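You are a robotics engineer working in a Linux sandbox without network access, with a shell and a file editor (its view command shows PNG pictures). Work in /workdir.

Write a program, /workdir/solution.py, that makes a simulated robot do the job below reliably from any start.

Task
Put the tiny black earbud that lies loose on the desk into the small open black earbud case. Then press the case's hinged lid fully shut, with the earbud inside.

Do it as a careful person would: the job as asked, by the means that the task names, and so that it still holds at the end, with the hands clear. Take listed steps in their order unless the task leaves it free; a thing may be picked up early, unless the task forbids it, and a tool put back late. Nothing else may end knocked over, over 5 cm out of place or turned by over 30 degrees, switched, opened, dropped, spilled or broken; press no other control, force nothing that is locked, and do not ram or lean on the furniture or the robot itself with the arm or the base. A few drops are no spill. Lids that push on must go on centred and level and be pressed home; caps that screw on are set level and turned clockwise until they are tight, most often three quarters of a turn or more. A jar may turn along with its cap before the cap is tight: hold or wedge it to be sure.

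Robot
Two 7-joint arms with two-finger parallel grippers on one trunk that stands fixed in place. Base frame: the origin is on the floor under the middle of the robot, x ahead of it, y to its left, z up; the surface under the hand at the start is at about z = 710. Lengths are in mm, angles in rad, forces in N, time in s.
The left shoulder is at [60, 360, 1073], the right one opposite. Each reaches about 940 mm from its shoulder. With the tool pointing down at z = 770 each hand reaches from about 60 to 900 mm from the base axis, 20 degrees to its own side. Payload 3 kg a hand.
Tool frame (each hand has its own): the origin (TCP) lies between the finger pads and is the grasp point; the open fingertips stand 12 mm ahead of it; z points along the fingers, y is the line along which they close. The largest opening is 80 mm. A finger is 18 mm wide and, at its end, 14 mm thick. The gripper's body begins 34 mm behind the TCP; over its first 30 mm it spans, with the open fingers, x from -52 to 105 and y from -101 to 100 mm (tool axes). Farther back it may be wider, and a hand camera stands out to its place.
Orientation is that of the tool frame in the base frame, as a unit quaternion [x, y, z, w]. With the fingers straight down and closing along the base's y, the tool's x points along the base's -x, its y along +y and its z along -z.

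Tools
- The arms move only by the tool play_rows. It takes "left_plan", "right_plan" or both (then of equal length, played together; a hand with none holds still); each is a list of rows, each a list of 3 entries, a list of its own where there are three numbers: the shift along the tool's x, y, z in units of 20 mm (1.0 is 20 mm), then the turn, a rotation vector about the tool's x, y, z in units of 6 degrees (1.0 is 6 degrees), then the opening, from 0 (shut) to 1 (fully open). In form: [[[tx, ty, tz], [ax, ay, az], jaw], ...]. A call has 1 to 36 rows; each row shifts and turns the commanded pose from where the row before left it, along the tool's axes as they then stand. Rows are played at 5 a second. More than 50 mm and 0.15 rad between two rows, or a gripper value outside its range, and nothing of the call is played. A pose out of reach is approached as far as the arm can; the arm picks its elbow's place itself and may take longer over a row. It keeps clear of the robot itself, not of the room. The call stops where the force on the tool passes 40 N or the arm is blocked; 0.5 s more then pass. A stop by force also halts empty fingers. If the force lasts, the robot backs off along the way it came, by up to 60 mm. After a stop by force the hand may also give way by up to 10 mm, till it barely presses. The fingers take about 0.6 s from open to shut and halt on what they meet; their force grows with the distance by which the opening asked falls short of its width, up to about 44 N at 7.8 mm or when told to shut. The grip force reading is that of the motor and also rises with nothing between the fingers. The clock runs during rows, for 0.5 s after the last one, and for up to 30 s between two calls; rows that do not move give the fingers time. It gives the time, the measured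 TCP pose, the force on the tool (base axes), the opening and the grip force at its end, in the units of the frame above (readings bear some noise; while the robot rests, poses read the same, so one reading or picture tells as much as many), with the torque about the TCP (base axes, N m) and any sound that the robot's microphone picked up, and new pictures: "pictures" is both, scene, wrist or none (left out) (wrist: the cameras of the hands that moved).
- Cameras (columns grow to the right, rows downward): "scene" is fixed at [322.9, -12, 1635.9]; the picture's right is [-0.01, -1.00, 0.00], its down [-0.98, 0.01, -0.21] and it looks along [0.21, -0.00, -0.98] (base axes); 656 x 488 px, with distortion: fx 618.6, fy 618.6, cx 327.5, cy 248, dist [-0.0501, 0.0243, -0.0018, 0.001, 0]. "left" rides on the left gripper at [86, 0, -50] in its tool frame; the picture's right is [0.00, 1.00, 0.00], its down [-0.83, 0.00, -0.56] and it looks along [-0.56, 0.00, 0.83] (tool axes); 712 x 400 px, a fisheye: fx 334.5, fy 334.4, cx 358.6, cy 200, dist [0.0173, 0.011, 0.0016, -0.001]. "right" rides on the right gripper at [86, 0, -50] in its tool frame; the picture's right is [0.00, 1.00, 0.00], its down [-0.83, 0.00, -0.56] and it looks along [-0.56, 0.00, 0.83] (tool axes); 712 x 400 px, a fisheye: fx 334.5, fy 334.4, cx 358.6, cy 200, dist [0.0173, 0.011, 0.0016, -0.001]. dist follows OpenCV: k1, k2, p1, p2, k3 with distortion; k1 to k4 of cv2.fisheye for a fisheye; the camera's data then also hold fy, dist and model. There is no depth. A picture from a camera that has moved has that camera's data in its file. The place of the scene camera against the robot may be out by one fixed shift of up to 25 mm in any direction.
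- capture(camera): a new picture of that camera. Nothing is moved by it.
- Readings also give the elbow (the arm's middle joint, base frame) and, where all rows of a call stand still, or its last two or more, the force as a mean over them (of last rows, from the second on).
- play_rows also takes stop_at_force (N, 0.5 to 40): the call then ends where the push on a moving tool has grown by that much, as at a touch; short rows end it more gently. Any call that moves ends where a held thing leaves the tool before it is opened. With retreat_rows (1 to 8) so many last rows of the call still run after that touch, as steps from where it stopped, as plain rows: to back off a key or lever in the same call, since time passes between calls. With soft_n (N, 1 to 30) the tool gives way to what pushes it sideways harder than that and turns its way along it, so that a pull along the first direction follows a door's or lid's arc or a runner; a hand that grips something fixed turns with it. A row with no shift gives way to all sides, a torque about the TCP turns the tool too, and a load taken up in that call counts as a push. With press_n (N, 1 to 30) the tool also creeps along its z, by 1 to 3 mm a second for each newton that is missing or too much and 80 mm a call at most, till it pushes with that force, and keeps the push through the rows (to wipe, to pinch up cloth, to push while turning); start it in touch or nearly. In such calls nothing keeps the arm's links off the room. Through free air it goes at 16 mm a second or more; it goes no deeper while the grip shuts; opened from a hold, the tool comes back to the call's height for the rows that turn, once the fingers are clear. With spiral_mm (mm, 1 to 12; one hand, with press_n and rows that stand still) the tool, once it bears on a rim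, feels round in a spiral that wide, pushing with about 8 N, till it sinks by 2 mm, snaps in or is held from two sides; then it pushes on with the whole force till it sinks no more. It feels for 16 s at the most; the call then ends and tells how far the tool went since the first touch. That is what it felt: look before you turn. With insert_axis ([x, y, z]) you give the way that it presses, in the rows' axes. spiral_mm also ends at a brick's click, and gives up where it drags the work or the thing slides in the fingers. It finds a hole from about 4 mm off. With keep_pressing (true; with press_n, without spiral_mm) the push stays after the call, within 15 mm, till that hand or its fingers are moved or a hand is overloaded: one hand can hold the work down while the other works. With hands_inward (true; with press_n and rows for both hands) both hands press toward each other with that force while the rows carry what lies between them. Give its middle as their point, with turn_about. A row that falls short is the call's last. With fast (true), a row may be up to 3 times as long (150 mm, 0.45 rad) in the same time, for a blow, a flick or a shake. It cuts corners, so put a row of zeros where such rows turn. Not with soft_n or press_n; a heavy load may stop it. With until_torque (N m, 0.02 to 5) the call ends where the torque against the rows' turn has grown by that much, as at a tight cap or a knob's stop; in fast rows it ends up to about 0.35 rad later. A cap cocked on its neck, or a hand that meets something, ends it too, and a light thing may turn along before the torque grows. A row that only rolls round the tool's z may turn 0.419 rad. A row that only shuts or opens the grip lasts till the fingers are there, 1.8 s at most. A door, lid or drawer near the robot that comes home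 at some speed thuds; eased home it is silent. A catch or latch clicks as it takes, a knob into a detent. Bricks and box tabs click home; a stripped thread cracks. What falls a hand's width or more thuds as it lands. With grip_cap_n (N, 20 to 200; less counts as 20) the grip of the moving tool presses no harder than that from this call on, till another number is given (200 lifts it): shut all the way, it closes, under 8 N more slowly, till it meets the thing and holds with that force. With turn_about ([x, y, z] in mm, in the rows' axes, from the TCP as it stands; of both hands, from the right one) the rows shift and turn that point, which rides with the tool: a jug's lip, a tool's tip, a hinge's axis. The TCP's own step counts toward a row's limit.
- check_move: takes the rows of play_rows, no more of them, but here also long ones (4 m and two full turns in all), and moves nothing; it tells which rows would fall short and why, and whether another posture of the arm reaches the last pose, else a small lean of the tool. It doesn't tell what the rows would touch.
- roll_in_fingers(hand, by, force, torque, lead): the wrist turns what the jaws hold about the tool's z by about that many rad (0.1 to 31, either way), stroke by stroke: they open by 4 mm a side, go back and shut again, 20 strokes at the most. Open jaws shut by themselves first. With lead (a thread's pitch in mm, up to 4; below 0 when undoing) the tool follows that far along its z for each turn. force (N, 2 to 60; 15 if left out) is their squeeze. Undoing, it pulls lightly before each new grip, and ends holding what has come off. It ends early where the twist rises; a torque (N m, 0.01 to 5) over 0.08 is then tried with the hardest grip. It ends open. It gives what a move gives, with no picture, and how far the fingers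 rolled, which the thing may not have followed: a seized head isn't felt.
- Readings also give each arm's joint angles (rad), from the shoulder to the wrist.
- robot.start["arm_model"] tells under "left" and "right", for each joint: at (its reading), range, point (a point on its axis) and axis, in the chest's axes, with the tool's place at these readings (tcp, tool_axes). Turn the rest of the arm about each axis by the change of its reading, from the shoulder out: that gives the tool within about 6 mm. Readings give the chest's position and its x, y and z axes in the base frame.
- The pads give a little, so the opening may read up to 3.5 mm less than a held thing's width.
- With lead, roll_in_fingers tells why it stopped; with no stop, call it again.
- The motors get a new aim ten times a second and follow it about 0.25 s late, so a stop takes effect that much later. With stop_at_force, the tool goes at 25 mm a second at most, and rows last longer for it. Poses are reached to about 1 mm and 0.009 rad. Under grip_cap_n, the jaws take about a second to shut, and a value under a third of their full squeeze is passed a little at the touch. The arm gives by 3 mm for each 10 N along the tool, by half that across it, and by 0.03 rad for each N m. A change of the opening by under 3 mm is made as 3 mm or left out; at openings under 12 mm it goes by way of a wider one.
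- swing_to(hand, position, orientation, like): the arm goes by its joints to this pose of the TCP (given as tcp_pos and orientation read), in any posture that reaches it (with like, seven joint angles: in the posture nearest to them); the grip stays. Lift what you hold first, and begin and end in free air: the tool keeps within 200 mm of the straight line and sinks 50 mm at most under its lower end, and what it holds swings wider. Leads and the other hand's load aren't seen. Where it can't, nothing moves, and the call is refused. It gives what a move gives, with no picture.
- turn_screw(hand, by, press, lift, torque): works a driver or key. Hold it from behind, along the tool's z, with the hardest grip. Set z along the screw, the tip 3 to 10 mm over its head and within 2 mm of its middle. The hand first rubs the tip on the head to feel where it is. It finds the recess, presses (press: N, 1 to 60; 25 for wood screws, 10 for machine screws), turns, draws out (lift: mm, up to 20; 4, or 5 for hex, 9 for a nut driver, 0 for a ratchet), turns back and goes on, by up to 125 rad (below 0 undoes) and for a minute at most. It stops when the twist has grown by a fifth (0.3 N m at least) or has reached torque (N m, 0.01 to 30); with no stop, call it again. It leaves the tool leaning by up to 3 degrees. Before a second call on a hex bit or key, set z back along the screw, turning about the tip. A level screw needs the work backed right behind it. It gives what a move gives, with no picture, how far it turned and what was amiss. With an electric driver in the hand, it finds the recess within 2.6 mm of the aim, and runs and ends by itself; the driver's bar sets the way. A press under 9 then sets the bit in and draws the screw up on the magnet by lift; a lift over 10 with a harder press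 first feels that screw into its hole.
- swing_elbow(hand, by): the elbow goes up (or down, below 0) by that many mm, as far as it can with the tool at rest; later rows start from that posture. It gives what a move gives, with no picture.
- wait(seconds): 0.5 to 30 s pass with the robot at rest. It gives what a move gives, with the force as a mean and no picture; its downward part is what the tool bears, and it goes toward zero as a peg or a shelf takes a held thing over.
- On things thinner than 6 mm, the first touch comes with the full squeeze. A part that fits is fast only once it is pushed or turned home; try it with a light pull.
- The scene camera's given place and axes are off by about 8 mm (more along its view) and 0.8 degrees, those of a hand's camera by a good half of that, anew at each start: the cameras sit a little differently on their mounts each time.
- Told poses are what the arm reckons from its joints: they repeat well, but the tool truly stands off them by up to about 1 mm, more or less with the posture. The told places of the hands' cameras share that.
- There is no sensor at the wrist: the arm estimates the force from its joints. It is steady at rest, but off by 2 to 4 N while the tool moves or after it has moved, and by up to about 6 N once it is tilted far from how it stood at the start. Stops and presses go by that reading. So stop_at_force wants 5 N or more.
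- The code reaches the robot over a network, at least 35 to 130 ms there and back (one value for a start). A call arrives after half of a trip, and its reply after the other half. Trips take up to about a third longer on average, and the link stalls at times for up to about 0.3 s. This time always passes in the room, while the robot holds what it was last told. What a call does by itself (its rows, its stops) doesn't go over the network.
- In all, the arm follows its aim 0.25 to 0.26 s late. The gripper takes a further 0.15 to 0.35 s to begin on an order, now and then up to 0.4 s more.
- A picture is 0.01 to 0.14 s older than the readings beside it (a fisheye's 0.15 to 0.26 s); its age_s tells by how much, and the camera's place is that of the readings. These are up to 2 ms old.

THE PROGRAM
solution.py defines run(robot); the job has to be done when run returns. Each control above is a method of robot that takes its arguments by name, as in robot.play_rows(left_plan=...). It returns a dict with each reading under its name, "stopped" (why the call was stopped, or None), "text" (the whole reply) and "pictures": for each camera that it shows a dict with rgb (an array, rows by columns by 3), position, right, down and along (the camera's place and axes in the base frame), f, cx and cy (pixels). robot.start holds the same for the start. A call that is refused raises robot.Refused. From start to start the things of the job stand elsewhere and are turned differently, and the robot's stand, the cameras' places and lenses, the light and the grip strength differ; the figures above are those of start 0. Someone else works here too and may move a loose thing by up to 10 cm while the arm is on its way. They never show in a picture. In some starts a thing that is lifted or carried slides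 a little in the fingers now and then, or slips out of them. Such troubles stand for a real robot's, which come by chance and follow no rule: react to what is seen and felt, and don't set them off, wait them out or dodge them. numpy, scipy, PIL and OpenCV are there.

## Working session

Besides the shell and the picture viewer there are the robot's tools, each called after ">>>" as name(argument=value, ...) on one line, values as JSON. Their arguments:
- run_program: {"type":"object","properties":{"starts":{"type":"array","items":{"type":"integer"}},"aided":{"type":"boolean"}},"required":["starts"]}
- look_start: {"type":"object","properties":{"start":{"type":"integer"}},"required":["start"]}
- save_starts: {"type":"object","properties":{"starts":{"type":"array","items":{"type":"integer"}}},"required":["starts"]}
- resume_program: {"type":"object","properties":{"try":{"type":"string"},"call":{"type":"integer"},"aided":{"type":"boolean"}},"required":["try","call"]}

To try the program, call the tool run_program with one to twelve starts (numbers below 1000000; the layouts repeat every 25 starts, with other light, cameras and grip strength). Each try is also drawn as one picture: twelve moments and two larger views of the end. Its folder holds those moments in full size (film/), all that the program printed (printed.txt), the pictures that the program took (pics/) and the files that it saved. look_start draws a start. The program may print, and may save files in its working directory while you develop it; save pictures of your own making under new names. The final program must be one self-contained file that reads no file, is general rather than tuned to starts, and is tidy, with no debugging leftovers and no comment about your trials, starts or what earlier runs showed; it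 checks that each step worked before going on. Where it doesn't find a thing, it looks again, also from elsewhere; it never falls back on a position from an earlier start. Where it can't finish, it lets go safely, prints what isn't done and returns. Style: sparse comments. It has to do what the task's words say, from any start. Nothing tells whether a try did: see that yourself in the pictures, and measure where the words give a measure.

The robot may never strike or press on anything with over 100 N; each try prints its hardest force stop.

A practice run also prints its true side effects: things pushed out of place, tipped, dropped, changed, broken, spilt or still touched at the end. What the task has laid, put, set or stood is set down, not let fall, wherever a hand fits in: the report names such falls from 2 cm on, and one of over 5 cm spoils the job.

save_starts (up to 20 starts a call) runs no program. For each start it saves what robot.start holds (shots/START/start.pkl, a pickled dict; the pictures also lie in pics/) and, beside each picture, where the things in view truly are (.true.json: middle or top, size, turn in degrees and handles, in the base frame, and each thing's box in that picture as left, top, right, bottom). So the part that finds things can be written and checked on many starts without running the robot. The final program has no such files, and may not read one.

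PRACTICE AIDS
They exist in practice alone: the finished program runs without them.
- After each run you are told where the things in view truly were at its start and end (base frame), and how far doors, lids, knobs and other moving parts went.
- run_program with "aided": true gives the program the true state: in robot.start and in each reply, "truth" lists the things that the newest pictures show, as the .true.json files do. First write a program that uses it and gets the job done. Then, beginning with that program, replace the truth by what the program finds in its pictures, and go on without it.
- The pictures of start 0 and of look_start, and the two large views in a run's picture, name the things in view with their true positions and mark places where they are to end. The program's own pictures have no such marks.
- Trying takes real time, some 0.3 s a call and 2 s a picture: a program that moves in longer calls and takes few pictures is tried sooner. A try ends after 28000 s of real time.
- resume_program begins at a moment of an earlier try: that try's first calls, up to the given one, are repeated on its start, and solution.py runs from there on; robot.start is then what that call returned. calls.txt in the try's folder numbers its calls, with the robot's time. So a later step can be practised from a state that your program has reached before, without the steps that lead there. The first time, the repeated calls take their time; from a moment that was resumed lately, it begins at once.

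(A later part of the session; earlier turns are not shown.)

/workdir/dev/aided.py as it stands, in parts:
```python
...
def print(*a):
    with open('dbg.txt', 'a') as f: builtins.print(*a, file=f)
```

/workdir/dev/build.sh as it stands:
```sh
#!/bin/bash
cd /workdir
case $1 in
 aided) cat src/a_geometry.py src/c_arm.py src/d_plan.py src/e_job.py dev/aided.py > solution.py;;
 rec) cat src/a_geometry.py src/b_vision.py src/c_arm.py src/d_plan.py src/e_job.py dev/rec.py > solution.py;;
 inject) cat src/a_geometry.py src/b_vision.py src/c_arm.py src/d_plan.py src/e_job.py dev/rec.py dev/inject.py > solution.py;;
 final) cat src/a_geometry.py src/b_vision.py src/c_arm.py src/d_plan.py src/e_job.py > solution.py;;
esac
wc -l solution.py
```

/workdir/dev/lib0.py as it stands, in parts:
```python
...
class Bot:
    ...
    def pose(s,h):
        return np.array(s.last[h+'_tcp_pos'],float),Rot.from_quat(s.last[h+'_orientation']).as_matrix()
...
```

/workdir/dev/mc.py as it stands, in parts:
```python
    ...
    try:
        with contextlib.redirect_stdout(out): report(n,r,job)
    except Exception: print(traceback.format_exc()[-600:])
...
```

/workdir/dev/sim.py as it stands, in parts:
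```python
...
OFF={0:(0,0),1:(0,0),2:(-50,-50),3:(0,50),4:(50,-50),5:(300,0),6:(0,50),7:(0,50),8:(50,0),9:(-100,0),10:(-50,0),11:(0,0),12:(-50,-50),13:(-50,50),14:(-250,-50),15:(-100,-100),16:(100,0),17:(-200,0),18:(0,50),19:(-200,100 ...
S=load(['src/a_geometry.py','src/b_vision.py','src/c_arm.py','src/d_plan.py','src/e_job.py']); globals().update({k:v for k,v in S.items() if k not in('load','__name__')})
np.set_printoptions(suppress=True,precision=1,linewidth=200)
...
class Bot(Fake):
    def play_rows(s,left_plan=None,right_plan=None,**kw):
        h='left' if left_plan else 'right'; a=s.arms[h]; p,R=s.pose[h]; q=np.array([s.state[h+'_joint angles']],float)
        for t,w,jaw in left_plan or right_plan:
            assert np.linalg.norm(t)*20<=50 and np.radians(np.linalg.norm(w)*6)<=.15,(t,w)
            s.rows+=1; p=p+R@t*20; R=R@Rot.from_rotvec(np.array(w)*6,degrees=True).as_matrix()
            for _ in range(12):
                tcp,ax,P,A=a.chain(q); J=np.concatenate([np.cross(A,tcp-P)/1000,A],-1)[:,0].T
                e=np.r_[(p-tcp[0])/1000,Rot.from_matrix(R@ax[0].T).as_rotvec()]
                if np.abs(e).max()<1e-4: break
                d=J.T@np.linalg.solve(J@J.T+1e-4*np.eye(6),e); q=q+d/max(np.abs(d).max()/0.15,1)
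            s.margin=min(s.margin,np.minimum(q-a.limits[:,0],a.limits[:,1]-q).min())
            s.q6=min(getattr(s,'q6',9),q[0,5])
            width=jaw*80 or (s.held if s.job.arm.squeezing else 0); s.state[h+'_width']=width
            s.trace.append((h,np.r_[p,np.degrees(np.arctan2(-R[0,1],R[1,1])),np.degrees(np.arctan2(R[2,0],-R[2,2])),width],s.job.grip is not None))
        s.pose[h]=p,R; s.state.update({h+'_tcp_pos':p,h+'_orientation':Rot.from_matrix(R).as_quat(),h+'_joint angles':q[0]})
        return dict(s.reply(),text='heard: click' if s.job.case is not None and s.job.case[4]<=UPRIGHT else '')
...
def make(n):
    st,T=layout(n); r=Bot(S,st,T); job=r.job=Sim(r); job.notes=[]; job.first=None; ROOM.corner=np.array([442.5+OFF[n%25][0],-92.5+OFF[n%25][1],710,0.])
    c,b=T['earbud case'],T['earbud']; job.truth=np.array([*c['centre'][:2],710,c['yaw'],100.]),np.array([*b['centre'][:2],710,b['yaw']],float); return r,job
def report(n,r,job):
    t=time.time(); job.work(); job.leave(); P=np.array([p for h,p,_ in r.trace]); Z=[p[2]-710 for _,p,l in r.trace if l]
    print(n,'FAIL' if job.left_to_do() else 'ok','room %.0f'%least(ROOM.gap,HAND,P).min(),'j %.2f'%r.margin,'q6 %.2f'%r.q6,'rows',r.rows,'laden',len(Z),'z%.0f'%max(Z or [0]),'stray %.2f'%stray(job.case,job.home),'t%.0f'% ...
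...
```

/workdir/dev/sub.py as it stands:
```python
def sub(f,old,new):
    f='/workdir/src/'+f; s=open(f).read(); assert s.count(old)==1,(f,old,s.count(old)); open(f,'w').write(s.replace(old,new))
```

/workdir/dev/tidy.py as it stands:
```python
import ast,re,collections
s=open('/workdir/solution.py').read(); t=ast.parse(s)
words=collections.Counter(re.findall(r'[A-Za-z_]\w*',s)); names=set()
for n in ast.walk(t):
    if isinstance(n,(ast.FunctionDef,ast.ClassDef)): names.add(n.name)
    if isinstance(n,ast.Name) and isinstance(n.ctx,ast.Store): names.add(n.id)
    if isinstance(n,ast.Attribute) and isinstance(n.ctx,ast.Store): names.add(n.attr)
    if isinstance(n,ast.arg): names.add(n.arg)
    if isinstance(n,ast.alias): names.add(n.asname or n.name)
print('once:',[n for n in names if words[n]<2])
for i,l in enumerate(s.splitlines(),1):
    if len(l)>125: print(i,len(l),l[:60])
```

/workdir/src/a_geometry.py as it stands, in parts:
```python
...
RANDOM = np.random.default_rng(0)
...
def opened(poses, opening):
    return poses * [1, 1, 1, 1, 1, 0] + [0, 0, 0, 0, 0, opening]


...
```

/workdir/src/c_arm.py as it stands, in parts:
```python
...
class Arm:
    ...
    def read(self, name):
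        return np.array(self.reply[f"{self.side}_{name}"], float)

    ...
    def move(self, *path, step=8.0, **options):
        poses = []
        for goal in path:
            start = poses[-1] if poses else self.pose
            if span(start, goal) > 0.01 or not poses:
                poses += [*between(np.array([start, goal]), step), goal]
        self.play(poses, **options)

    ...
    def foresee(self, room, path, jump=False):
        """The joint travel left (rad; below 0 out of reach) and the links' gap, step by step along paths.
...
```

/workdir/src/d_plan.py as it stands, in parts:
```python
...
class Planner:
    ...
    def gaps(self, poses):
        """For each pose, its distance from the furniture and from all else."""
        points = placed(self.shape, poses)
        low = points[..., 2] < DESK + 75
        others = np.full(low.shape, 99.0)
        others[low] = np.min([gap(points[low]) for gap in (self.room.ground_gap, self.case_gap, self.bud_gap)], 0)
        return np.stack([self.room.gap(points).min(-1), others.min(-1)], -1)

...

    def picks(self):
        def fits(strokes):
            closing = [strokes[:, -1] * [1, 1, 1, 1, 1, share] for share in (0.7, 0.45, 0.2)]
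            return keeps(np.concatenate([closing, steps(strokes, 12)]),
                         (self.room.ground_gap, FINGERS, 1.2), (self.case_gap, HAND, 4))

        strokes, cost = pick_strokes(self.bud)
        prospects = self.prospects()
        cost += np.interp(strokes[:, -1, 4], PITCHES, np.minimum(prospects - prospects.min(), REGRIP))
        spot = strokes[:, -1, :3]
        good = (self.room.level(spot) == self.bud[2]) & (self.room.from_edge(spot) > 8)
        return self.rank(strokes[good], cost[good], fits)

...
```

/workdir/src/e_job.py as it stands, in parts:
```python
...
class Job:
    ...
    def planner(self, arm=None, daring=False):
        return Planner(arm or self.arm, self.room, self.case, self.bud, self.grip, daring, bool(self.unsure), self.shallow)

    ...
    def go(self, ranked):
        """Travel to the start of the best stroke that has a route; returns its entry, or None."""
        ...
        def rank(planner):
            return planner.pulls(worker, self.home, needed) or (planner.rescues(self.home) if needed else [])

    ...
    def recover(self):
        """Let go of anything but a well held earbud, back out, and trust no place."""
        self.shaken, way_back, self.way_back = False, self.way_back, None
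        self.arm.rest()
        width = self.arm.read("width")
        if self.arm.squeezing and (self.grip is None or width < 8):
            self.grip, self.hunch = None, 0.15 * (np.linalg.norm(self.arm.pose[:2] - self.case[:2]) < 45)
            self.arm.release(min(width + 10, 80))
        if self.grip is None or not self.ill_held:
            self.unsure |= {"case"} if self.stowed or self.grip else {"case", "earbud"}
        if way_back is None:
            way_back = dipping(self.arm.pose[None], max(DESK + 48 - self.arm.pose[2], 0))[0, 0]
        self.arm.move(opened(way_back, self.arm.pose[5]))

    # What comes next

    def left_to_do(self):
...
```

```bash
cd /workdir; cp -r src src_bak12; cd dev; python - <<'E'
from sub import sub
sub('d_plan.py','''    def picks(self):
''','''    def eases(self):
        """Free poses near by, first those that leave the joints the most travel."""
        poses = self.arm.pose + RANDOM.normal(size=(800, 6)) * [60, 60, 40, 30, 20, 0]
        poses = poses[(self.gaps(poses) > [25, 40]).all(1) & (np.abs(poses[:, 4]) < 50)]
        if not len(poses):
            return []
        return self.rank(poses[:, None], -300 * self.arm.foresee(self.room, poses[None])[0, -1], tight=25)

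    def picks(self):
''')
sub('e_job.py','''        self.arm.move(opened(way_back, self.arm.pose[5]))
''','''        self.arm.move(opened(way_back, self.arm.pose[5]))
        if self.cramped:
            self.go(self.planner().eases())
''')
E
cat > z12.py <<'E'
import sys; sys.argv=['mc.py','2014,']
from sim import *
_r=Job.recover
def rec(s):
    _r(s); print('eased',s.arm.pose,s.arm.read('joint angles'))
Job.recover=rec
src=open('mc.py').read().replace("with contextlib.redirect_stdout(out): report(n,r,job)","report(n,r,job)")
exec(src)
E
timeout 500 python z12.py & timeout 300 python - <<'E'
from sim import *
r,job=make(5); c,b=job.truth; job.first=c.copy(); job.truth=np.array([797,-44,710,77,100.]),b
report(5,r,job)
E
wait
```

```text
5 ok room 5 j 0.11 q6 0.08 rows 531 laden 69 z50 stray 0.52 t41 gripL[p-30 r5 o80 d-15] LAY gripL[p-24 r20 o64 d-6] putL[p-24 r18 fall18 tilt0 ac-0 y-90] shutL[p18 r34] shutL[p18 r28] carryL[p-36 r30 lid0 o80 61mm 19deg]
seed 2014 [578.  23.] -24 | Trying again: no safe way to draw the hand back.
eased [388.8 -90.8 803.6  79.8 -32.4  60. ] [-0.3  0.5  1.   2.4  2.2 -0.  -3.1]
Trying again: no safe way to draw the hand back.
eased [386.9 -89.4 806.3  77.8 -41.   60. ] [-0.4  0.5  1.   2.5  2.2  0.2 -3.2]
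14 ok room 10 j 0.11 q6 -0.47 rows 720 laden 99 z47 stray 0.52 t48 grip[p0 r28 o46 d25] LAY grip[p12 r28 o46 d0] LAY grip[p12 r28 o46 d0] LAY grip[p12 r28 o46 d0] LAY grip[p-18 r27 o46 d6] put[p-18 r15 fall18 tilt0 ac0 y90] shut[p-42 r18] shutL[p-30 r20] carryL[p42 r10 lid0 o80 78mm -14deg]
```

```bash
cd /workdir; dev/build.sh final; cd dev; python tidy.py; cd ..; awk 'length>124' solution.py | wc -l; python -c "import ast;ast.parse(open('solution.py').read())"; cp solution.py solution_final_v12.py
```

```text
1569 solution.py
once: ['run', 'data']
0
```

>>> run_program(starts=[827,814,821,807,808,810,811,812,813,815,816,819])

```text
start 827: the program ran to its end; ended at 219 s after 78 calls; force stops 0; side effects: none; picture: runs/064_start827/film.png
truly, at the start (base frame, mm): earbud middle [449.0, 42.0, 716.0], turned 146.0 degrees; earbud case middle [613.0, -41.0, 720.0], turned 7.0 degrees; earbud case lid middle [610.0, -14.0, 747.0], turned to 100.0 degrees (shut 0.0, open 100.0); microphone mute button middle [521.0, 90.0, 893.0], slid to -0.0 (shut 0.0, open 2.0); microphone forearm middle [606.0, 190.0, 884.0], turned to -0.0 degrees (shut -40.0, open 60.0); microphone middle [514.0, 74.0, 860.0], turned to -0.0 degrees (shut -10.0, open 45.0); microphone arm middle [535.0, 196.0, 813.0], turned to 0.0 degrees (shut -50.0, open 15.0); brown phone middle [757.0, -209.0, 828.0], turned 1.0 degrees; headset middle [600.0, 335.0, 801.0], turned -90.0 degrees; esc key middle [601.0, -344.0, 734.0], slid to -0.0 (shut 0.0, open 3.0); tick key middle [582.0, -344.0, 733.0], slid to -0.0 (shut 0.0, open 3.0); tab key middle [563.0, -348.0, 732.0], slid to -0.0 (shut 0.0, open 3.0); function one key middle [601.0, -363.0, 734.0], slid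 to -0.0 (shut 0.0, open 3.0); one key middle [582.0, -363.0, 733.0], slid to -0.0 (shut 0.0, open 3.0); caps key middle [544.0, -351.0, 731.0], slid to -0.0 (shut 0.0, open 3.0); q key middle [563.0, -372.0, 732.0], slid to -0.0 (shut 0.0, open 3.0)
truly, at the end (base frame, mm): earbud middle [608.0, -46.0, 720.0], turned -93.0 degrees; earbud case middle [606.0, -51.0, 720.0], turned -2.0 degrees; earbud case lid middle [606.0, -51.0, 736.0], turned to -0.0 degrees (shut 0.0, open 100.0); aluminium wrist rest middle [443.0, -490.0, 722.0], turned -90.0 degrees; space key middle [506.0, -465.0, 729.0], slid to -0.0 (shut 0.0, open 3.0); left alt key middle [506.0, -393.0, 729.0], slid to -0.0 (shut 0.0, open 3.0); v key middle [525.0, -443.0, 730.0], slid to -0.0 (shut 0.0, open 3.0); c key middle [525.0, -424.0, 730.0], slid to -0.0 (shut 0.0, open 3.0); b key middle [525.0, -462.0, 730.0], slid to -0.0 (shut 0.0, open 3.0); sys key middle [506.0, -370.0, 729.0], slid to -0.0 (shut 0.0, open 3.0); x key middle [525.0, -405.0, 730.0], slid to -0.0 (shut 0.0, open 3.0); n key middle [525.0, -481.0, 730.0], slid to -0.0 (shut 0.0, open 3.0); z key middle [525.0, -386.0, 730.0], slid to -0.0 (shut 0.0, open 3.0); m key middle [525.0, -500.0, 730.0], slid to -0.0 (shut 0.0, open 3.0); right alt key middle [506.0, -534.0, 729.0], slid to -0.0 (shut 0.0, open 3.0); left ctrl key middle [506.0, -346.0, 729.0], slid to -0.0 (shut 0.0, open 3.0)
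truly, parts that move: earbud case lid turns from 0 (shut) to 100 (open) degrees: 100 at the start, -0 to 100 on the way, -0 at the end; microphone mute button slides from 0 (shut) to 2 (open) mm: -0 at the start, -0 to -0 on the way, -0 at the end; microphone forearm turns from -40 (shut) to 60 (open) degrees: -0 at the start, -0 to -0 on the way, -0 at the end; microphone turns from -10 (shut) to 45 (open) degrees: -0 at the start, -0 to -0 on the way, -0 at the end; microphone arm turns from -50 (shut) to 15 (open) degrees: 0 at the start, 0 to 0 on the way, 0 at the end; esc key slides from 0 (shut) to 3 (open) mm: -0 at the start, -0 to -0 on the way, -0 at the end; tick key slides from 0 (shut) to 3 (open) mm: -0 at the start, -0 to -0 on the way, -0 at the end; tab key slides from 0 (shut) to 3 (open) mm: -0 at the start, -0 to -0 on the way, -0 at the end
Done: the earbud is in the case and the lid is shut.

start 814: the program ran to its end; ended at 345 s after 112 calls; force stops 0; side effects: none; picture: runs/064_start814/film.png
truly, at the start (base frame, mm): earbud middle [202.0, -49.0, 716.0], turned -121.0 degrees; earbud case middle [415.0, -12.0, 720.0], turned -49.0 degrees; earbud case lid middle [436.0, 6.0, 747.0], turned to 100.0 degrees (shut 0.0, open 100.0); brown phone middle [557.0, -209.0, 828.0], turned 1.0 degrees; microphone forearm middle [406.0, 190.0, 884.0], turned to -0.0 degrees (shut -40.0, open 60.0); lantern dial middle [722.0, 149.0, 848.0], turned to 120.0 degrees (shut 0.0, open 180.0); lantern handle middle [722.0, 149.0, 836.0], turned to 0.0 degrees (shut -80.0, open 80.0); small monitor middle [578.0, -468.0, 846.0], turned to -0.0 degrees (shut 0.0, open 20.0); esc key middle [401.0, -344.0, 734.0], slid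 to -0.0 (shut 0.0, open 3.0); function one key middle [401.0, -363.0, 734.0], slid to -0.0 (shut 0.0, open 3.0); tick key middle [382.0, -344.0, 733.0], slid to -0.0 (shut 0.0, open 3.0); one key middle [382.0, -363.0, 733.0], slid to -0.0 (shut 0.0, open 3.0); function two key middle [401.0, -382.0, 734.0], slid to -0.0 (shut 0.0, open 3.0); steel tumbler middle [511.0, -44.0, 796.0], turned -90.0 degrees; tab key middle [363.0, -348.0, 732.0], slid to -0.0 (shut 0.0, open 3.0); microphone mute button middle [321.0, 90.0, 893.0], slid to -0.0 (shut 0.0, open 2.0)
truly, at the end (base frame, mm): earbud case middle [406.0, -37.0, 720.0], turned -49.0 degrees; earbud case lid middle [406.0, -37.0, 736.0], turned to -0.0 degrees (shut 0.0, open 100.0); small monitor middle [578.0, -468.0, 846.0], turned to -0.0 degrees (shut 0.0, open 20.0); wide monitor middle [695.0, -474.0, 1135.0], turned to 0.0 degrees (shut -5.0, open 5.0); microphone forearm middle [406.0, 190.0, 884.0], turned to -0.0 degrees (shut -40.0, open 60.0); headset middle [400.0, 335.0, 801.0], turned -90.0 degrees; function five key middle [401.0, -439.0, 734.0], slid to -0.0 (shut 0.0, open 3.0); function six key middle [401.0, -458.0, 734.0], slid to -0.0 (shut 0.0, open 3.0); function four key middle [401.0, -420.0, 734.0], slid to -0.0 (shut 0.0, open 3.0); five key middle [382.0, -439.0, 733.0], slid to -0.0 (shut 0.0, open 3.0); six key middle [382.0, -458.0, 733.0], slid to -0.0 (shut 0.0, open 3.0); four key middle [382.0, -420.0, 733.0], slid to -0.0 (shut 0.0, open 3.0); function seven key middle [401.0, -477.0, 734.0], slid to -0.0 (shut 0.0, open 3.0); function three key middle [401.0, -401.0, 734.0], slid to -0.0 (shut 0.0, open 3.0); seven key middle [382.0, -477.0, 733.0], slid to -0.0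 (shut 0.0, open 3.0); t key middle [363.0, -448.0, 732.0], slid to -0.0 (shut 0.0, open 3.0)
truly, parts that move: earbud case lid turns from 0 (shut) to 100 (open) degrees: 100 at the start, -0 to 100 on the way, -0 at the end; microphone forearm turns from -40 (shut) to 60 (open) degrees: -0 at the start, -0 to -0 on the way, -0 at the end; lantern dial turns from 0 (shut) to 180 (open) degrees: 120 at the start, 120 to 120 on the way, 120 at the end; lantern handle turns from -80 (shut) to 80 (open) degrees: 0 at the start, 0 to 0 on the way, 0 at the end; small monitor turns from 0 (shut) to 20 (open) degrees: -0 at the start, -0 to -0 on the way, -0 at the end; esc key slides from 0 (shut) to 3 (open) mm: -0 at the start, -0 to -0 on the way, -0 at the end; function one key slides from 0 (shut) to 3 (open) mm: -0 at the start, -0 to -0 on the way, -0 at the end; tick key slides from 0 (shut) to 3 (open) mm: -0 at the start, -0 to -0 on the way, -0 at the end
Trying again: the case is not seen where it was.
Done: the earbud is in the case and the lid is shut.

start 821: the program ran to its end; ended at 471 s after 146 calls; force stops 1, the hardest at 40 N; side effects: none; picture: runs/064_start821/film.png
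truly, at the start (base frame, mm): earbud middle [363.0, -70.0, 716.0], turned 152.0 degrees; earbud case middle [487.0, 107.0, 720.0], turned -45.0 degrees; earbud case lid middle [506.0, 126.0, 747.0], turned to 100.0 degrees (shut 0.0, open 100.0); microphone forearm middle [456.0, 240.0, 884.0], turned to -0.0 degrees (shut -40.0, open 60.0); microphone arm middle [385.0, 246.0, 813.0], turned to 0.0 degrees (shut -50.0, open 15.0); microphone mute button middle [371.0, 140.0, 893.0], slid to -0.0 (shut 0.0, open 2.0); brown phone middle [607.0, -159.0, 828.0], turned 1.0 degrees; headset middle [450.0, 385.0, 801.0], turned -90.0 degrees; steel tumbler middle [561.0, 6.0, 796.0], turned -90.0 degrees; microphone middle [364.0, 124.0, 860.0], turned to -0.0 degrees (shut -10.0, open 45.0); esc key middle [451.0, -294.0, 734.0], slid to -0.0 (shut 0.0, open 3.0); tick key middle [432.0, -294.0, 733.0], slid to -0.0 (shut 0.0, open 3.0); tab key middle [413.0, -298.0, 732.0], slid to -0.0 (shut 0.0, open 3.0); function one key middle [451.0, -313.0, 734.0], slid to -0.0 (shut 0.0, open 3.0); one key middle [432.0, -313.0, 733.0], slid to -0.0 (shut 0.0, open 3.0); caps key middle [394.0, -301.0, 731.0], slid to -0.0 (shut 0.0, open 3.0)
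truly, at the end (base frame, mm): earbud case middle [455.0, 124.0, 720.0], turned -35.0 degrees; earbud case lid middle [455.0, 124.0, 736.0], turned to -0.0 degrees (shut 0.0, open 100.0); microphone forearm middle [456.0, 240.0, 884.0], turned to -0.0 degrees (shut -40.0, open 60.0); headset middle [450.0, 385.0, 801.0], turned -90.0 degrees; microphone arm middle [385.0, 246.0, 813.0], turned to 0.0 degrees (shut -50.0, open 15.0); small monitor middle [628.0, -418.0, 846.0], turned to -0.0 degrees (shut 0.0, open 20.0); u key middle [413.0, -436.0, 732.0], slid to -0.0 (shut 0.0, open 3.0); j key middle [394.0, -441.0, 731.0], slid to -0.0 (shut 0.0, open 3.0); i key middle [413.0, -455.0, 732.0], slid to -0.0 (shut 0.0, open 3.0); h key middle [394.0, -422.0, 731.0], slid to -0.0 (shut 0.0, open 3.0); y key middle [413.0, -417.0, 732.0], slid to -0.0 (shut 0.0, open 3.0); k key middle [394.0, -460.0, 731.0], slid to -0.0 (shut 0.0, open 3.0); eight key middle [432.0, -446.0, 733.0], slid to -0.0 (shut 0.0, open 3.0); seven key middle [432.0, -427.0, 733.0], slid to -0.0 (shut 0.0, open 3.0); n key middle [375.0, -431.0, 730.0], slid to -0.0 (shut 0.0, open 3.0); m key middle [375.0, -450.0, 730.0], slid to -0.0 (shut 0.0, open 3.0)
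truly, parts that move: earbud case lid turns from 0 (shut) to 100 (open) degrees: 100 at the start, -0 to 100 on the way, -0 at the end; microphone forearm turns from -40 (shut) to 60 (open) degrees: -0 at the start, -0 to -0 on the way, -0 at the end; microphone arm turns from -50 (shut) to 15 (open) degrees: 0 at the start, 0 to 0 on the way, 0 at the end; microphone mute button slides from 0 (shut) to 2 (open) mm: -0 at the start, -0 to -0 on the way, -0 at the end; microphone turns from -10 (shut) to 45 (open) degrees: -0 at the start, -0 to -0 on the way, -0 at the end; esc key slides from 0 (shut) to 3 (open) mm: -0 at the start, -0 to -0 on the way, -0 at the end; tick key slides from 0 (shut) to 3 (open) mm: -0 at the start, -0 to -0 on the way, -0 at the end; tab key slides from 0 (shut) to 3 (open) mm: -0 at the start, -0 to -0 on the way, -0 at the end
Trying again: the arm stopped: stopped in row 1 (right hand): the force on the tool passed its limit at 40 N (the readings are from after the stop); the commanded pose is now the measured one.
Trying again: the case is not seen where it was.
Done: the earbud is in the case and the lid is shut.

start 807: the program ran to its end; ended at 211 s after 71 calls; force stops 0; side effects: none; picture: runs/064_start807/film.png
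truly, at the start (base frame, mm): earbud middle [683.0, 115.0, 716.0], turned -28.0 degrees; earbud case middle [608.0, 5.0, 720.0], turned -133.0 degrees; earbud case lid middle [628.0, -14.0, 747.0], turned to 100.0 degrees (shut 0.0, open 100.0); microphone mute button middle [571.0, 190.0, 893.0], slid to -0.0 (shut 0.0, open 2.0); microphone middle [564.0, 174.0, 860.0], turned to -0.0 degrees (shut -10.0, open 45.0); microphone forearm middle [656.0, 290.0, 884.0], turned to -0.0 degrees (shut -40.0, open 60.0); microphone arm middle [585.0, 296.0, 813.0], turned to 0.0 degrees (shut -50.0, open 15.0); left ctrl key middle [556.0, -246.0, 729.0], slid to -0.0 (shut 0.0, open 3.0); left shift key middle [575.0, -255.0, 730.0], slid to -0.0 (shut 0.0, open 3.0); caps key middle [594.0, -251.0, 731.0], slid to -0.0 (shut 0.0, open 3.0); sys key middle [556.0, -270.0, 729.0], slid to -0.0 (shut 0.0, open 3.0); tab key middle [613.0, -248.0, 732.0], slid to -0.0 (shut 0.0, open 3.0); tick key middle [632.0, -244.0, 733.0], slid to -0.0 (shut 0.0, open 3.0); a key middle [594.0, -277.0, 731.0], slid to -0.0 (shut 0.0, open 3.0); z key middle [575.0, -286.0, 730.0], slid to -0.0 (shut 0.0, open 3.0); left alt key middle [556.0, -293.0, 729.0], slid to -0.0 (shut 0.0, open 3.0)
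truly, at the end (base frame, mm): earbud case middle [615.0, -2.0, 720.0], turned -124.0 degrees; earbud case lid middle [615.0, -2.0, 736.0], turned to -0.0 degrees (shut 0.0, open 100.0); microphone arm middle [585.0, 296.0, 813.0], turned to 0.0 degrees (shut -50.0, open 15.0); microphone mute button middle [571.0, 190.0, 893.0], slid to -0.0 (shut 0.0, open 2.0); microphone forearm middle [656.0, 290.0, 884.0], turned to -0.0 degrees (shut -40.0, open 60.0); aluminium wrist rest middle [493.0, -390.0, 722.0], turned -90.0 degrees; microphone middle [564.0, 174.0, 860.0], turned to -0.0 degrees (shut -10.0, open 45.0); right alt key middle [556.0, -434.0, 729.0], slid to -0.0 (shut 0.0, open 3.0); fn key middle [556.0, -453.0, 729.0], slid to -0.0 (shut 0.0, open 3.0); right ctrl key middle [556.0, -472.0, 729.0], slid to -0.0 (shut 0.0, open 3.0); left key middle [556.0, -491.0, 729.0], slid to -0.0 (shut 0.0, open 3.0); down key middle [556.0, -510.0, 729.0], slid to -0.0 (shut 0.0, open 3.0); space key middle [556.0, -365.0, 729.0], slid to -0.0 (shut 0.0, open 3.0); dot key middle [575.0, -438.0, 730.0], slid to -0.0 (shut 0.0, open 3.0); slash key middle [575.0, -457.0, 730.0], slid to -0.0 (shut 0.0, open 3.0); comma key middle [575.0, -419.0, 730.0], slid to -0.0 (shut 0.0, open 3.0)
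truly, parts that move: earbud case lid turns from 0 (shut) to 100 (open) degrees: 100 at the start, -0 to 100 on the way, -0 at the end; microphone mute button slides from 0 (shut) to 2 (open) mm: -0 at the start, -0 to -0 on the way, -0 at the end; microphone turns from -10 (shut) to 45 (open) degrees: -0 at the start, -0 to -0 on the way, -0 at the end; microphone forearm turns from -40 (shut) to 60 (open) degrees: -0 at the start, -0 to -0 on the way, -0 at the end; microphone arm turns from -50 (shut) to 15 (open) degrees: 0 at the start, 0 to 0 on the way, 0 at the end; left ctrl key slides from 0 (shut) to 3 (open) mm: -0 at the start, -0 to -0 on the way, -0 at the end; left shift key slides from 0 (shut) to 3 (open) mm: -0 at the start, -0 to -0 on the way, -0 at the end; caps key slides from 0 (shut) to 3 (open) mm: -0 at the start, -0 to -0 on the way, -0 at the end
Done: the earbud is in the case and the lid is shut.

start 808: the program ran to its end; ended at 235 s after 76 calls; force stops 0; side effects: none; picture: runs/064_start808/film.png
truly, at the start (base frame, mm): earbud middle [696.0, -9.0, 716.0], turned -33.0 degrees; earbud case middle [595.0, 70.0, 720.0], turned 139.0 degrees; earbud case lid middle [577.0, 49.0, 747.0], turned to 100.0 degrees (shut 0.0, open 100.0); microphone mute button middle [621.0, 140.0, 893.0], slid to -0.0 (shut 0.0, open 2.0); microphone middle [614.0, 124.0, 860.0], turned to -0.0 degrees (shut -10.0, open 45.0); microphone forearm middle [706.0, 240.0, 884.0], turned to -0.0 degrees (shut -40.0, open 60.0); microphone arm middle [635.0, 246.0, 813.0], turned to 0.0 degrees (shut -50.0, open 15.0); headset middle [700.0, 385.0, 801.0], turned -90.0 degrees; left ctrl key middle [606.0, -296.0, 729.0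], slid to -0.0 (shut 0.0, open 3.0); sys key middle [606.0, -320.0, 729.0], slid to -0.0 (shut 0.0, open 3.0); left shift key middle [625.0, -306.0, 730.0], slid to -0.0 (shut 0.0, open 3.0); caps key middle [644.0, -301.0, 731.0], slid to -0.0 (shut 0.0, open 3.0); left alt key middle [606.0, -343.0, 729.0], slid to -0.0 (shut 0.0, open 3.0); tab key middle [663.0, -298.0, 732.0], slid to -0.0 (shut 0.0, open 3.0); z key middle [625.0, -336.0, 730.0], slid to -0.0 (shut 0.0, open 3.0); a key middle [644.0, -327.0, 731.0], slid to -0.0 (shut 0.0, open 3.0)
truly, at the end (base frame, mm): earbud case middle [618.0, 48.0, 720.0], turned 127.0 degrees; earbud case lid middle [618.0, 48.0, 736.0], turned to -0.0 degrees (shut 0.0, open 100.0); aluminium wrist rest middle [543.0, -440.0, 722.0], turned -90.0 degrees; microphone arm middle [635.0, 246.0, 813.0], turned to 0.0 degrees (shut -50.0, open 15.0); space key middle [606.0, -415.0, 729.0], slid to -0.0 (shut 0.0, open 3.0); right alt key middle [606.0, -484.0, 729.0], slid to -0.0 (shut 0.0, open 3.0); fn key middle [606.0, -503.0, 729.0], slid to -0.0 (shut 0.0, open 3.0); microphone mute button middle [621.0, 140.0, 893.0], slid to -0.0 (shut 0.0, open 2.0); right ctrl key middle [606.0, -522.0, 729.0], slid to -0.0 (shut 0.0, open 3.0); microphone forearm middle [706.0, 240.0, 884.0], turned to -0.0 degrees (shut -40.0, open 60.0); n key middle [625.0, -431.0, 730.0], slid to -0.0 (shut 0.0, open 3.0); m key middle [625.0, -450.0, 730.0], slid to -0.0 (shut 0.0, open 3.0); b key middle [625.0, -412.0, 730.0], slid to -0.0 (shut 0.0, open 3.0); comma key middle [625.0, -469.0, 730.0], slid to -0.0 (shut 0.0, open 3.0); left alt key middle [606.0, -343.0, 729.0], slid to -0.0 (shut 0.0, open 3.0); v key middle [625.0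, -393.0, 730.0], slid to -0.0 (shut 0.0, open 3.0)
truly, parts that move: earbud case lid turns from 0 (shut) to 100 (open) degrees: 100 at the start, -0 to 100 on the way, -0 at the end; microphone mute button slides from 0 (shut) to 2 (open) mm: -0 at the start, -0 to -0 on the way, -0 at the end; microphone turns from -10 (shut) to 45 (open) degrees: -0 at the start, -0 to -0 on the way, -0 at the end; microphone forearm turns from -40 (shut) to 60 (open) degrees: -0 at the start, -0 to -0 on the way, -0 at the end; microphone arm turns from -50 (shut) to 15 (open) degrees: 0 at the start, 0 to 0 on the way, 0 at the end; left ctrl key slides from 0 (shut) to 3 (open) mm: -0 at the start, -0 to -0 on the way, -0 at the end; sys key slides from 0 (shut) to 3 (open) mm: -0 at the start, -0 to -0 on the way, -0 at the end; left shift key slides from 0 (shut) to 3 (open) mm: -0 at the start, -0 to -0 on the way, -0 at the end
Done: the earbud is in the case and the lid is shut.

start 810: the program ran to its end; ended at 156 s after 59 calls; force stops 0; side effects: none; picture: runs/064_start810/film.png
truly, at the start (base frame, mm): earbud middle [515.0, -61.0, 716.0], turned -140.0 degrees; earbud case middle [425.0, 32.0, 720.0], turned -34.0 degrees; earbud case lid middle [440.0, 54.0, 747.0], turned to 100.0 degrees (shut 0.0, open 100.0); microphone forearm middle [606.0, 240.0, 884.0], turned to -0.0 degrees (shut -40.0, open 60.0); microphone mute button middle [521.0, 140.0, 893.0], slid to -0.0 (shut 0.0, open 2.0); microphone arm middle [535.0, 246.0, 813.0], turned to 0.0 degrees (shut -50.0, open 15.0); brown phone middle [757.0, -159.0, 828.0], turned 1.0 degrees; microphone middle [514.0, 124.0, 860.0], turned to -0.0 degrees (shut -10.0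, open 45.0); headset middle [600.0, 385.0, 801.0], turned -90.0 degrees; esc key middle [601.0, -294.0, 734.0], slid to -0.0 (shut 0.0, open 3.0); tick key middle [582.0, -294.0, 733.0], slid to -0.0 (shut 0.0, open 3.0); tab key middle [563.0, -298.0, 732.0], slid to -0.0 (shut 0.0, open 3.0); function one key middle [601.0, -313.0, 734.0], slid to -0.0 (shut 0.0, open 3.0); one key middle [582.0, -313.0, 733.0], slid to -0.0 (shut 0.0, open 3.0); caps key middle [544.0, -301.0, 731.0], slid to -0.0 (shut 0.0, open 3.0); q key middle [563.0, -322.0, 732.0], slid to -0.0 (shut 0.0, open 3.0)
truly, at the end (base frame, mm): earbud case middle [433.0, 44.0, 720.0], turned -47.0 degrees; earbud case lid middle [433.0, 44.0, 736.0], turned to -0.0 degrees (shut 0.0, open 100.0); microphone forearm middle [606.0, 240.0, 884.0], turned to -0.0 degrees (shut -40.0, open 60.0); microphone arm middle [535.0, 246.0, 813.0], turned to 0.0 degrees (shut -50.0, open 15.0); aluminium wrist rest middle [443.0, -440.0, 722.0], turned -90.0 degrees; space key middle [506.0, -415.0, 729.0], slid to -0.0 (shut 0.0, open 3.0); right alt key middle [506.0, -484.0, 729.0], slid to -0.0 (shut 0.0, open 3.0); headset middle [600.0, 385.0, 801.0], turned -90.0 degrees; fn key middle [506.0, -503.0, 729.0], slid to -0.0 (shut 0.0, open 3.0); microphone mute button middle [521.0, 140.0, 893.0], slid to -0.0 (shut 0.0, open 2.0); m key middle [525.0, -450.0, 730.0], slid to -0.0 (shut 0.0, open 3.0); n key middle [525.0, -431.0, 730.0], slid to -0.0 (shut 0.0, open 3.0); comma key middle [525.0, -469.0, 730.0], slid to -0.0 (shut 0.0, open 3.0); b key middle [525.0, -412.0, 730.0], slid to -0.0 (shut 0.0, open 3.0); dot key middle [525.0, -488.0, 730.0], slid to -0.0 (shut 0.0, open 3.0); v key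 middle [525.0, -393.0, 730.0], slid to -0.0 (shut 0.0, open 3.0)
truly, parts that move: earbud case lid turns from 0 (shut) to 100 (open) degrees: 100 at the start, -0 to 100 on the way, -0 at the end; microphone forearm turns from -40 (shut) to 60 (open) degrees: -0 at the start, -0 to -0 on the way, -0 at the end; microphone mute button slides from 0 (shut) to 2 (open) mm: -0 at the start, -0 to -0 on the way, -0 at the end; microphone arm turns from -50 (shut) to 15 (open) degrees: 0 at the start, 0 to 0 on the way, 0 at the end; microphone turns from -10 (shut) to 45 (open) degrees: -0 at the start, -0 to -0 on the way, -0 at the end; esc key slides from 0 (shut) to 3 (open) mm: -0 at the start, -0 to -0 on the way, -0 at the end; tick key slides from 0 (shut) to 3 (open) mm: -0 at the start, -0 to -0 on the way, -0 at the end; tab key slides from 0 (shut) to 3 (open) mm: -0 at the start, -0 to -0 on the way, -0 at the end
Done: the earbud is in the case and the lid is shut.

start 811: the program ran to its end; ended at 515 s after 146 calls; force stops 0; side effects: none; picture: runs/064_start811/film.png
truly, at the start (base frame, mm): earbud middle [605.0, -28.0, 716.0], turned -177.0 degrees; earbud case middle [525.0, 127.0, 720.0], turned -171.0 degrees; earbud case lid middle [529.0, 100.0, 747.0], turned to 100.0 degrees (shut 0.0, open 100.0); microphone forearm middle [656.0, 240.0, 884.0], turned to -0.0 degrees (shut -40.0, open 60.0); microphone mute button middle [571.0, 140.0, 893.0], slid to -0.0 (shut 0.0, open 2.0); microphone middle [564.0, 124.0, 860.0], turned to -0.0 degrees (shut -10.0, open 45.0); headset middle [650.0, 385.0, 801.0], turned -90.0 degrees; microphone arm middle [585.0, 246.0, 813.0], turned to 0.0 degrees (shut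 -50.0, open 15.0); steel tumbler middle [761.0, 6.0, 796.0], turned -90.0 degrees; left ctrl key middle [556.0, -296.0, 729.0], slid to -0.0 (shut 0.0, open 3.0); brown phone middle [807.0, -159.0, 828.0], turned 1.0 degrees; left shift key middle [575.0, -305.0, 730.0], slid to -0.0 (shut 0.0, open 3.0); caps key middle [594.0, -301.0, 731.0], slid to -0.0 (shut 0.0, open 3.0); sys key middle [556.0, -320.0, 729.0], slid to -0.0 (shut 0.0, open 3.0); tab key middle [613.0, -298.0, 732.0], slid to -0.0 (shut 0.0, open 3.0); tick key middle [632.0, -294.0, 733.0], slid to -0.0 (shut 0.0, open 3.0)
truly, at the end (base frame, mm): earbud case middle [494.0, 114.0, 720.0], turned -161.0 degrees; earbud case lid middle [494.0, 114.0, 736.0], turned to -0.0 degrees (shut 0.0, open 100.0); aluminium wrist rest middle [493.0, -440.0, 722.0], turned -90.0 degrees; microphone arm middle [585.0, 246.0, 813.0], turned to 0.0 degrees (shut -50.0, open 15.0); microphone forearm middle [656.0, 240.0, 884.0], turned to -0.0 degrees (shut -40.0, open 60.0); space key middle [556.0, -415.0, 729.0], slid to -0.0 (shut 0.0, open 3.0); right alt key middle [556.0, -484.0, 729.0], slid to -0.0 (shut 0.0, open 3.0); fn key middle [556.0, -503.0, 729.0], slid to -0.0 (shut 0.0, open 3.0); n key middle [575.0, -431.0, 730.0], slid to -0.0 (shut 0.0, open 3.0); m key middle [575.0, -450.0, 730.0], slid to -0.0 (shut 0.0, open 3.0); right ctrl key middle [556.0, -522.0, 729.0], slid to -0.0 (shut 0.0, open 3.0); microphone mute button middle [571.0, 140.0, 893.0], slid to -0.0 (shut 0.0, open 2.0); b key middle [575.0, -412.0, 730.0], slid to -0.0 (shut 0.0, open 3.0); comma key middle [575.0, -469.0, 730.0], slid to -0.0 (shut 0.0, open 3.0); v key middle [575.0, -393.0, 730.0], slid to -0.0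 (shut 0.0, open 3.0); dot key middle [575.0, -488.0, 730.0], slid to -0.0 (shut 0.0, open 3.0)
truly, parts that move: earbud case lid turns from 0 (shut) to 100 (open) degrees: 100 at the start, -0 to 100 on the way, -0 at the end; microphone forearm turns from -40 (shut) to 60 (open) degrees: -0 at the start, -0 to -0 on the way, -0 at the end; microphone mute button slides from 0 (shut) to 2 (open) mm: -0 at the start, -0 to -0 on the way, -0 at the end; microphone turns from -10 (shut) to 45 (open) degrees: -0 at the start, -0 to -0 on the way, -0 at the end; microphone arm turns from -50 (shut) to 15 (open) degrees: 0 at the start, 0 to 0 on the way, 0 at the end; left ctrl key slides from 0 (shut) to 3 (open) mm: -0 at the start, -0 to -0 on the way, -0 at the end; left shift key slides from 0 (shut) to 3 (open) mm: -0 at the start, -0 to -0 on the way, -0 at the end; caps key slides from 0 (shut) to 3 (open) mm: -0 at the start, -0 to -0 on the way, -0 at the end
Trying again: the case is not seen where it was.
Trying again: the case is not seen where it was.
Done: the earbud is in the case and the lid is shut.

start 812: the program ran to its end; ended at 144 s after 55 calls; force stops 0; side effects: none; picture: runs/064_start812/film.png
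truly, at the start (base frame, mm): earbud middle [407.0, -101.0, 716.0], turned -37.0 degrees; earbud case middle [514.0, -100.0, 720.0], turned -105.0 degrees; earbud case lid middle [540.0, -107.0, 747.0], turned to 100.0 degrees (shut 0.0, open 100.0); microphone forearm middle [606.0, 190.0, 884.0], turned to -0.0 degrees (shut -40.0, open 60.0); microphone mute button middle [521.0, 91.0, 893.0], slid to -0.0 (shut 0.0, open 2.0); microphone middle [514.0, 74.0, 860.0], turned to -0.0 degrees (shut -10.0, open 45.0); microphone arm middle [535.0, 196.0, 813.0], turned to 0.0 degrees (shut -50.0, open 15.0); sys key middle [506.0, -370.0, 729.0], slid to -0.0 (shut 0.0, open 3.0); left ctrl key middle [506.0, -346.0, 729.0], slid to -0.0 (shut 0.0, open 3.0); left alt key middle [506.0, -393.0, 729.0], slid to -0.0 (shut 0.0, open 3.0); left shift key middle [525.0, -355.0, 730.0], slid to -0.0 (shut 0.0, open 3.0); z key middle [525.0, -386.0, 730.0], slid to -0.0 (shut 0.0, open 3.0); headset middle [600.0, 335.0, 801.0], turned -90.0 degrees; x key middle [525.0, -405.0, 730.0], slid to -0.0 (shut 0.0, open 3.0); a key middle [544.0, -377.0, 731.0], slid to -0.0 (shut 0.0, open 3.0); caps key middle [544.0, -351.0, 731.0], slid to -0.0 (shut 0.0, open 3.0)
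truly, at the end (base frame, mm): earbud middle [522.0, -101.0, 720.0], turned -121.0 degrees; earbud case middle [523.0, -101.0, 720.0], turned -111.0 degrees; earbud case lid middle [523.0, -101.0, 736.0], turned to -0.0 degrees (shut 0.0, open 100.0); aluminium wrist rest middle [443.0, -490.0, 722.0], turned -90.0 degrees; space key middle [506.0, -465.0, 729.0], slid to -0.0 (shut 0.0, open 3.0); left alt key middle [506.0, -393.0, 729.0], slid to -0.0 (shut 0.0, open 3.0); v key middle [525.0, -443.0, 730.0], slid to -0.0 (shut 0.0, open 3.0); c key middle [525.0, -424.0, 730.0], slid to -0.0 (shut 0.0, open 3.0); b key middle [525.0, -462.0, 730.0], slid to -0.0 (shut 0.0, open 3.0); sys key middle [506.0, -370.0, 729.0], slid to -0.0 (shut 0.0, open 3.0); x key middle [525.0, -405.0, 730.0], slid to -0.0 (shut 0.0, open 3.0); n key middle [525.0, -481.0, 730.0], slid to -0.0 (shut 0.0, open 3.0); z key middle [525.0, -386.0, 730.0], slid to -0.0 (shut 0.0, open 3.0); m key middle [525.0, -500.0, 730.0], slid to -0.0 (shut 0.0, open 3.0); left ctrl key middle [506.0, -346.0, 729.0], slid to -0.0 (shut 0.0, open 3.0); right alt key middle [506.0, -533.0, 729.0], slid to -0.0 (shut 0.0, open 3.0)
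truly, parts that move: earbud case lid turns from 0 (shut) to 100 (open) degrees: 100 at the start, -0 to 100 on the way, -0 at the end; microphone forearm turns from -40 (shut) to 60 (open) degrees: -0 at the start, -0 to -0 on the way, -0 at the end; microphone mute button slides from 0 (shut) to 2 (open) mm: -0 at the start, -0 to -0 on the way, -0 at the end; microphone turns from -10 (shut) to 45 (open) degrees: -0 at the start, -0 to -0 on the way, -0 at the end; microphone arm turns from -50 (shut) to 15 (open) degrees: 0 at the start, 0 to 0 on the way, 0 at the end; sys key slides from 0 (shut) to 3 (open) mm: -0 at the start, -0 to -0 on the way, -0 at the end; left ctrl key slides from 0 (shut) to 3 (open) mm: -0 at the start, -0 to -0 on the way, -0 at the end; left alt key slides from 0 (shut) to 3 (open) mm: -0 at the start, -0 to -0 on the way, -0 at the end
Done: the earbud is in the case and the lid is shut.

start 813: the program ran to its end; ended at 148 s after 58 calls; force stops 0; side effects: none; picture: runs/064_start813/film.png
truly, at the start (base frame, mm): earbud middle [406.0, 137.0, 716.0], turned 91.0 degrees; earbud case middle [501.0, 40.0, 720.0], turned -47.0 degrees; earbud case lid middle [521.0, 59.0, 747.0], turned to 100.0 degrees (shut 0.0, open 100.0); microphone forearm middle [606.0, 290.0, 884.0], turned to -0.0 degrees (shut -40.0, open 60.0); microphone mute button middle [521.0, 190.0, 893.0], slid to -0.0 (shut 0.0, open 2.0); microphone arm middle [535.0, 296.0, 813.0], turned to 0.0 degrees (shut -50.0, open 15.0); microphone middle [514.0, 174.0, 860.0], turned to -0.0 degrees (shut -10.0, open 45.0); headset middle [600.0, 435.0, 801.0], turned -90.0 degrees; left ctrl key middle [506.0, -246.0, 729.0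], slid to -0.0 (shut 0.0, open 3.0); caps key middle [544.0, -251.0, 731.0], slid to -0.0 (shut 0.0, open 3.0); left shift key middle [525.0, -255.0, 730.0], slid to -0.0 (shut 0.0, open 3.0); tab key middle [563.0, -248.0, 732.0], slid to -0.0 (shut 0.0, open 3.0); sys key middle [506.0, -270.0, 729.0], slid to -0.0 (shut 0.0, open 3.0); tick key middle [582.0, -244.0, 733.0], slid to -0.0 (shut 0.0, open 3.0); a key middle [544.0, -277.0, 731.0], slid to -0.0 (shut 0.0, open 3.0); q key middle [563.0, -272.0, 732.0], slid to -0.0 (shut 0.0, open 3.0)
truly, at the end (base frame, mm): earbud middle [517.0, 56.0, 720.0], turned 138.0 degrees; earbud case middle [512.0, 50.0, 720.0], turned -42.0 degrees; earbud case lid middle [512.0, 50.0, 736.0], turned to -0.0 degrees (shut 0.0, open 100.0); microphone forearm middle [606.0, 290.0, 884.0], turned to -0.0 degrees (shut -40.0, open 60.0); microphone arm middle [535.0, 296.0, 813.0], turned to 0.0 degrees (shut -50.0, open 15.0); microphone mute button middle [521.0, 190.0, 893.0], slid to -0.0 (shut 0.0, open 2.0); microphone middle [514.0, 174.0, 860.0], turned to -0.0 degrees (shut -10.0, open 45.0); aluminium wrist rest middle [443.0, -390.0, 722.0], turned -90.0 degrees; right alt key middle [506.0, -434.0, 729.0], slid to -0.0 (shut 0.0, open 3.0); fn key middle [506.0, -453.0, 729.0], slid to -0.0 (shut 0.0, open 3.0); headset middle [600.0, 435.0, 801.0], turned -90.0 degrees; right ctrl key middle [506.0, -472.0, 729.0], slid to -0.0 (shut 0.0, open 3.0); left key middle [506.0, -491.0, 729.0], slid to -0.0 (shut 0.0, open 3.0); dot key middle [525.0, -438.0, 730.0], slid to -0.0 (shut 0.0, open 3.0); slash key middle [525.0, -457.0, 730.0], slid to -0.0 (shut 0.0, open 3.0); comma key middle [525.0, -419.0,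 730.0], slid to -0.0 (shut 0.0, open 3.0)
truly, parts that move: earbud case lid turns from 0 (shut) to 100 (open) degrees: 100 at the start, -0 to 100 on the way, -0 at the end; microphone forearm turns from -40 (shut) to 60 (open) degrees: -0 at the start, -0 to -0 on the way, -0 at the end; microphone mute button slides from 0 (shut) to 2 (open) mm: -0 at the start, -0 to -0 on the way, -0 at the end; microphone arm turns from -50 (shut) to 15 (open) degrees: 0 at the start, 0 to 0 on the way, 0 at the end; microphone turns from -10 (shut) to 45 (open) degrees: -0 at the start, -0 to -0 on the way, -0 at the end; left ctrl key slides from 0 (shut) to 3 (open) mm: -0 at the start, -0 to -0 on the way, -0 at the end; caps key slides from 0 (shut) to 3 (open) mm: -0 at the start, -0 to -0 on the way, -0 at the end; left shift key slides from 0 (shut) to 3 (open) mm: -0 at the start, -0 to -0 on the way, -0 at the end
Done: the earbud is in the case and the lid is shut.

start 815: the program ran to its end; ended at 185 s after 67 calls; force stops 0; side effects: none; picture: runs/064_start815/film.png
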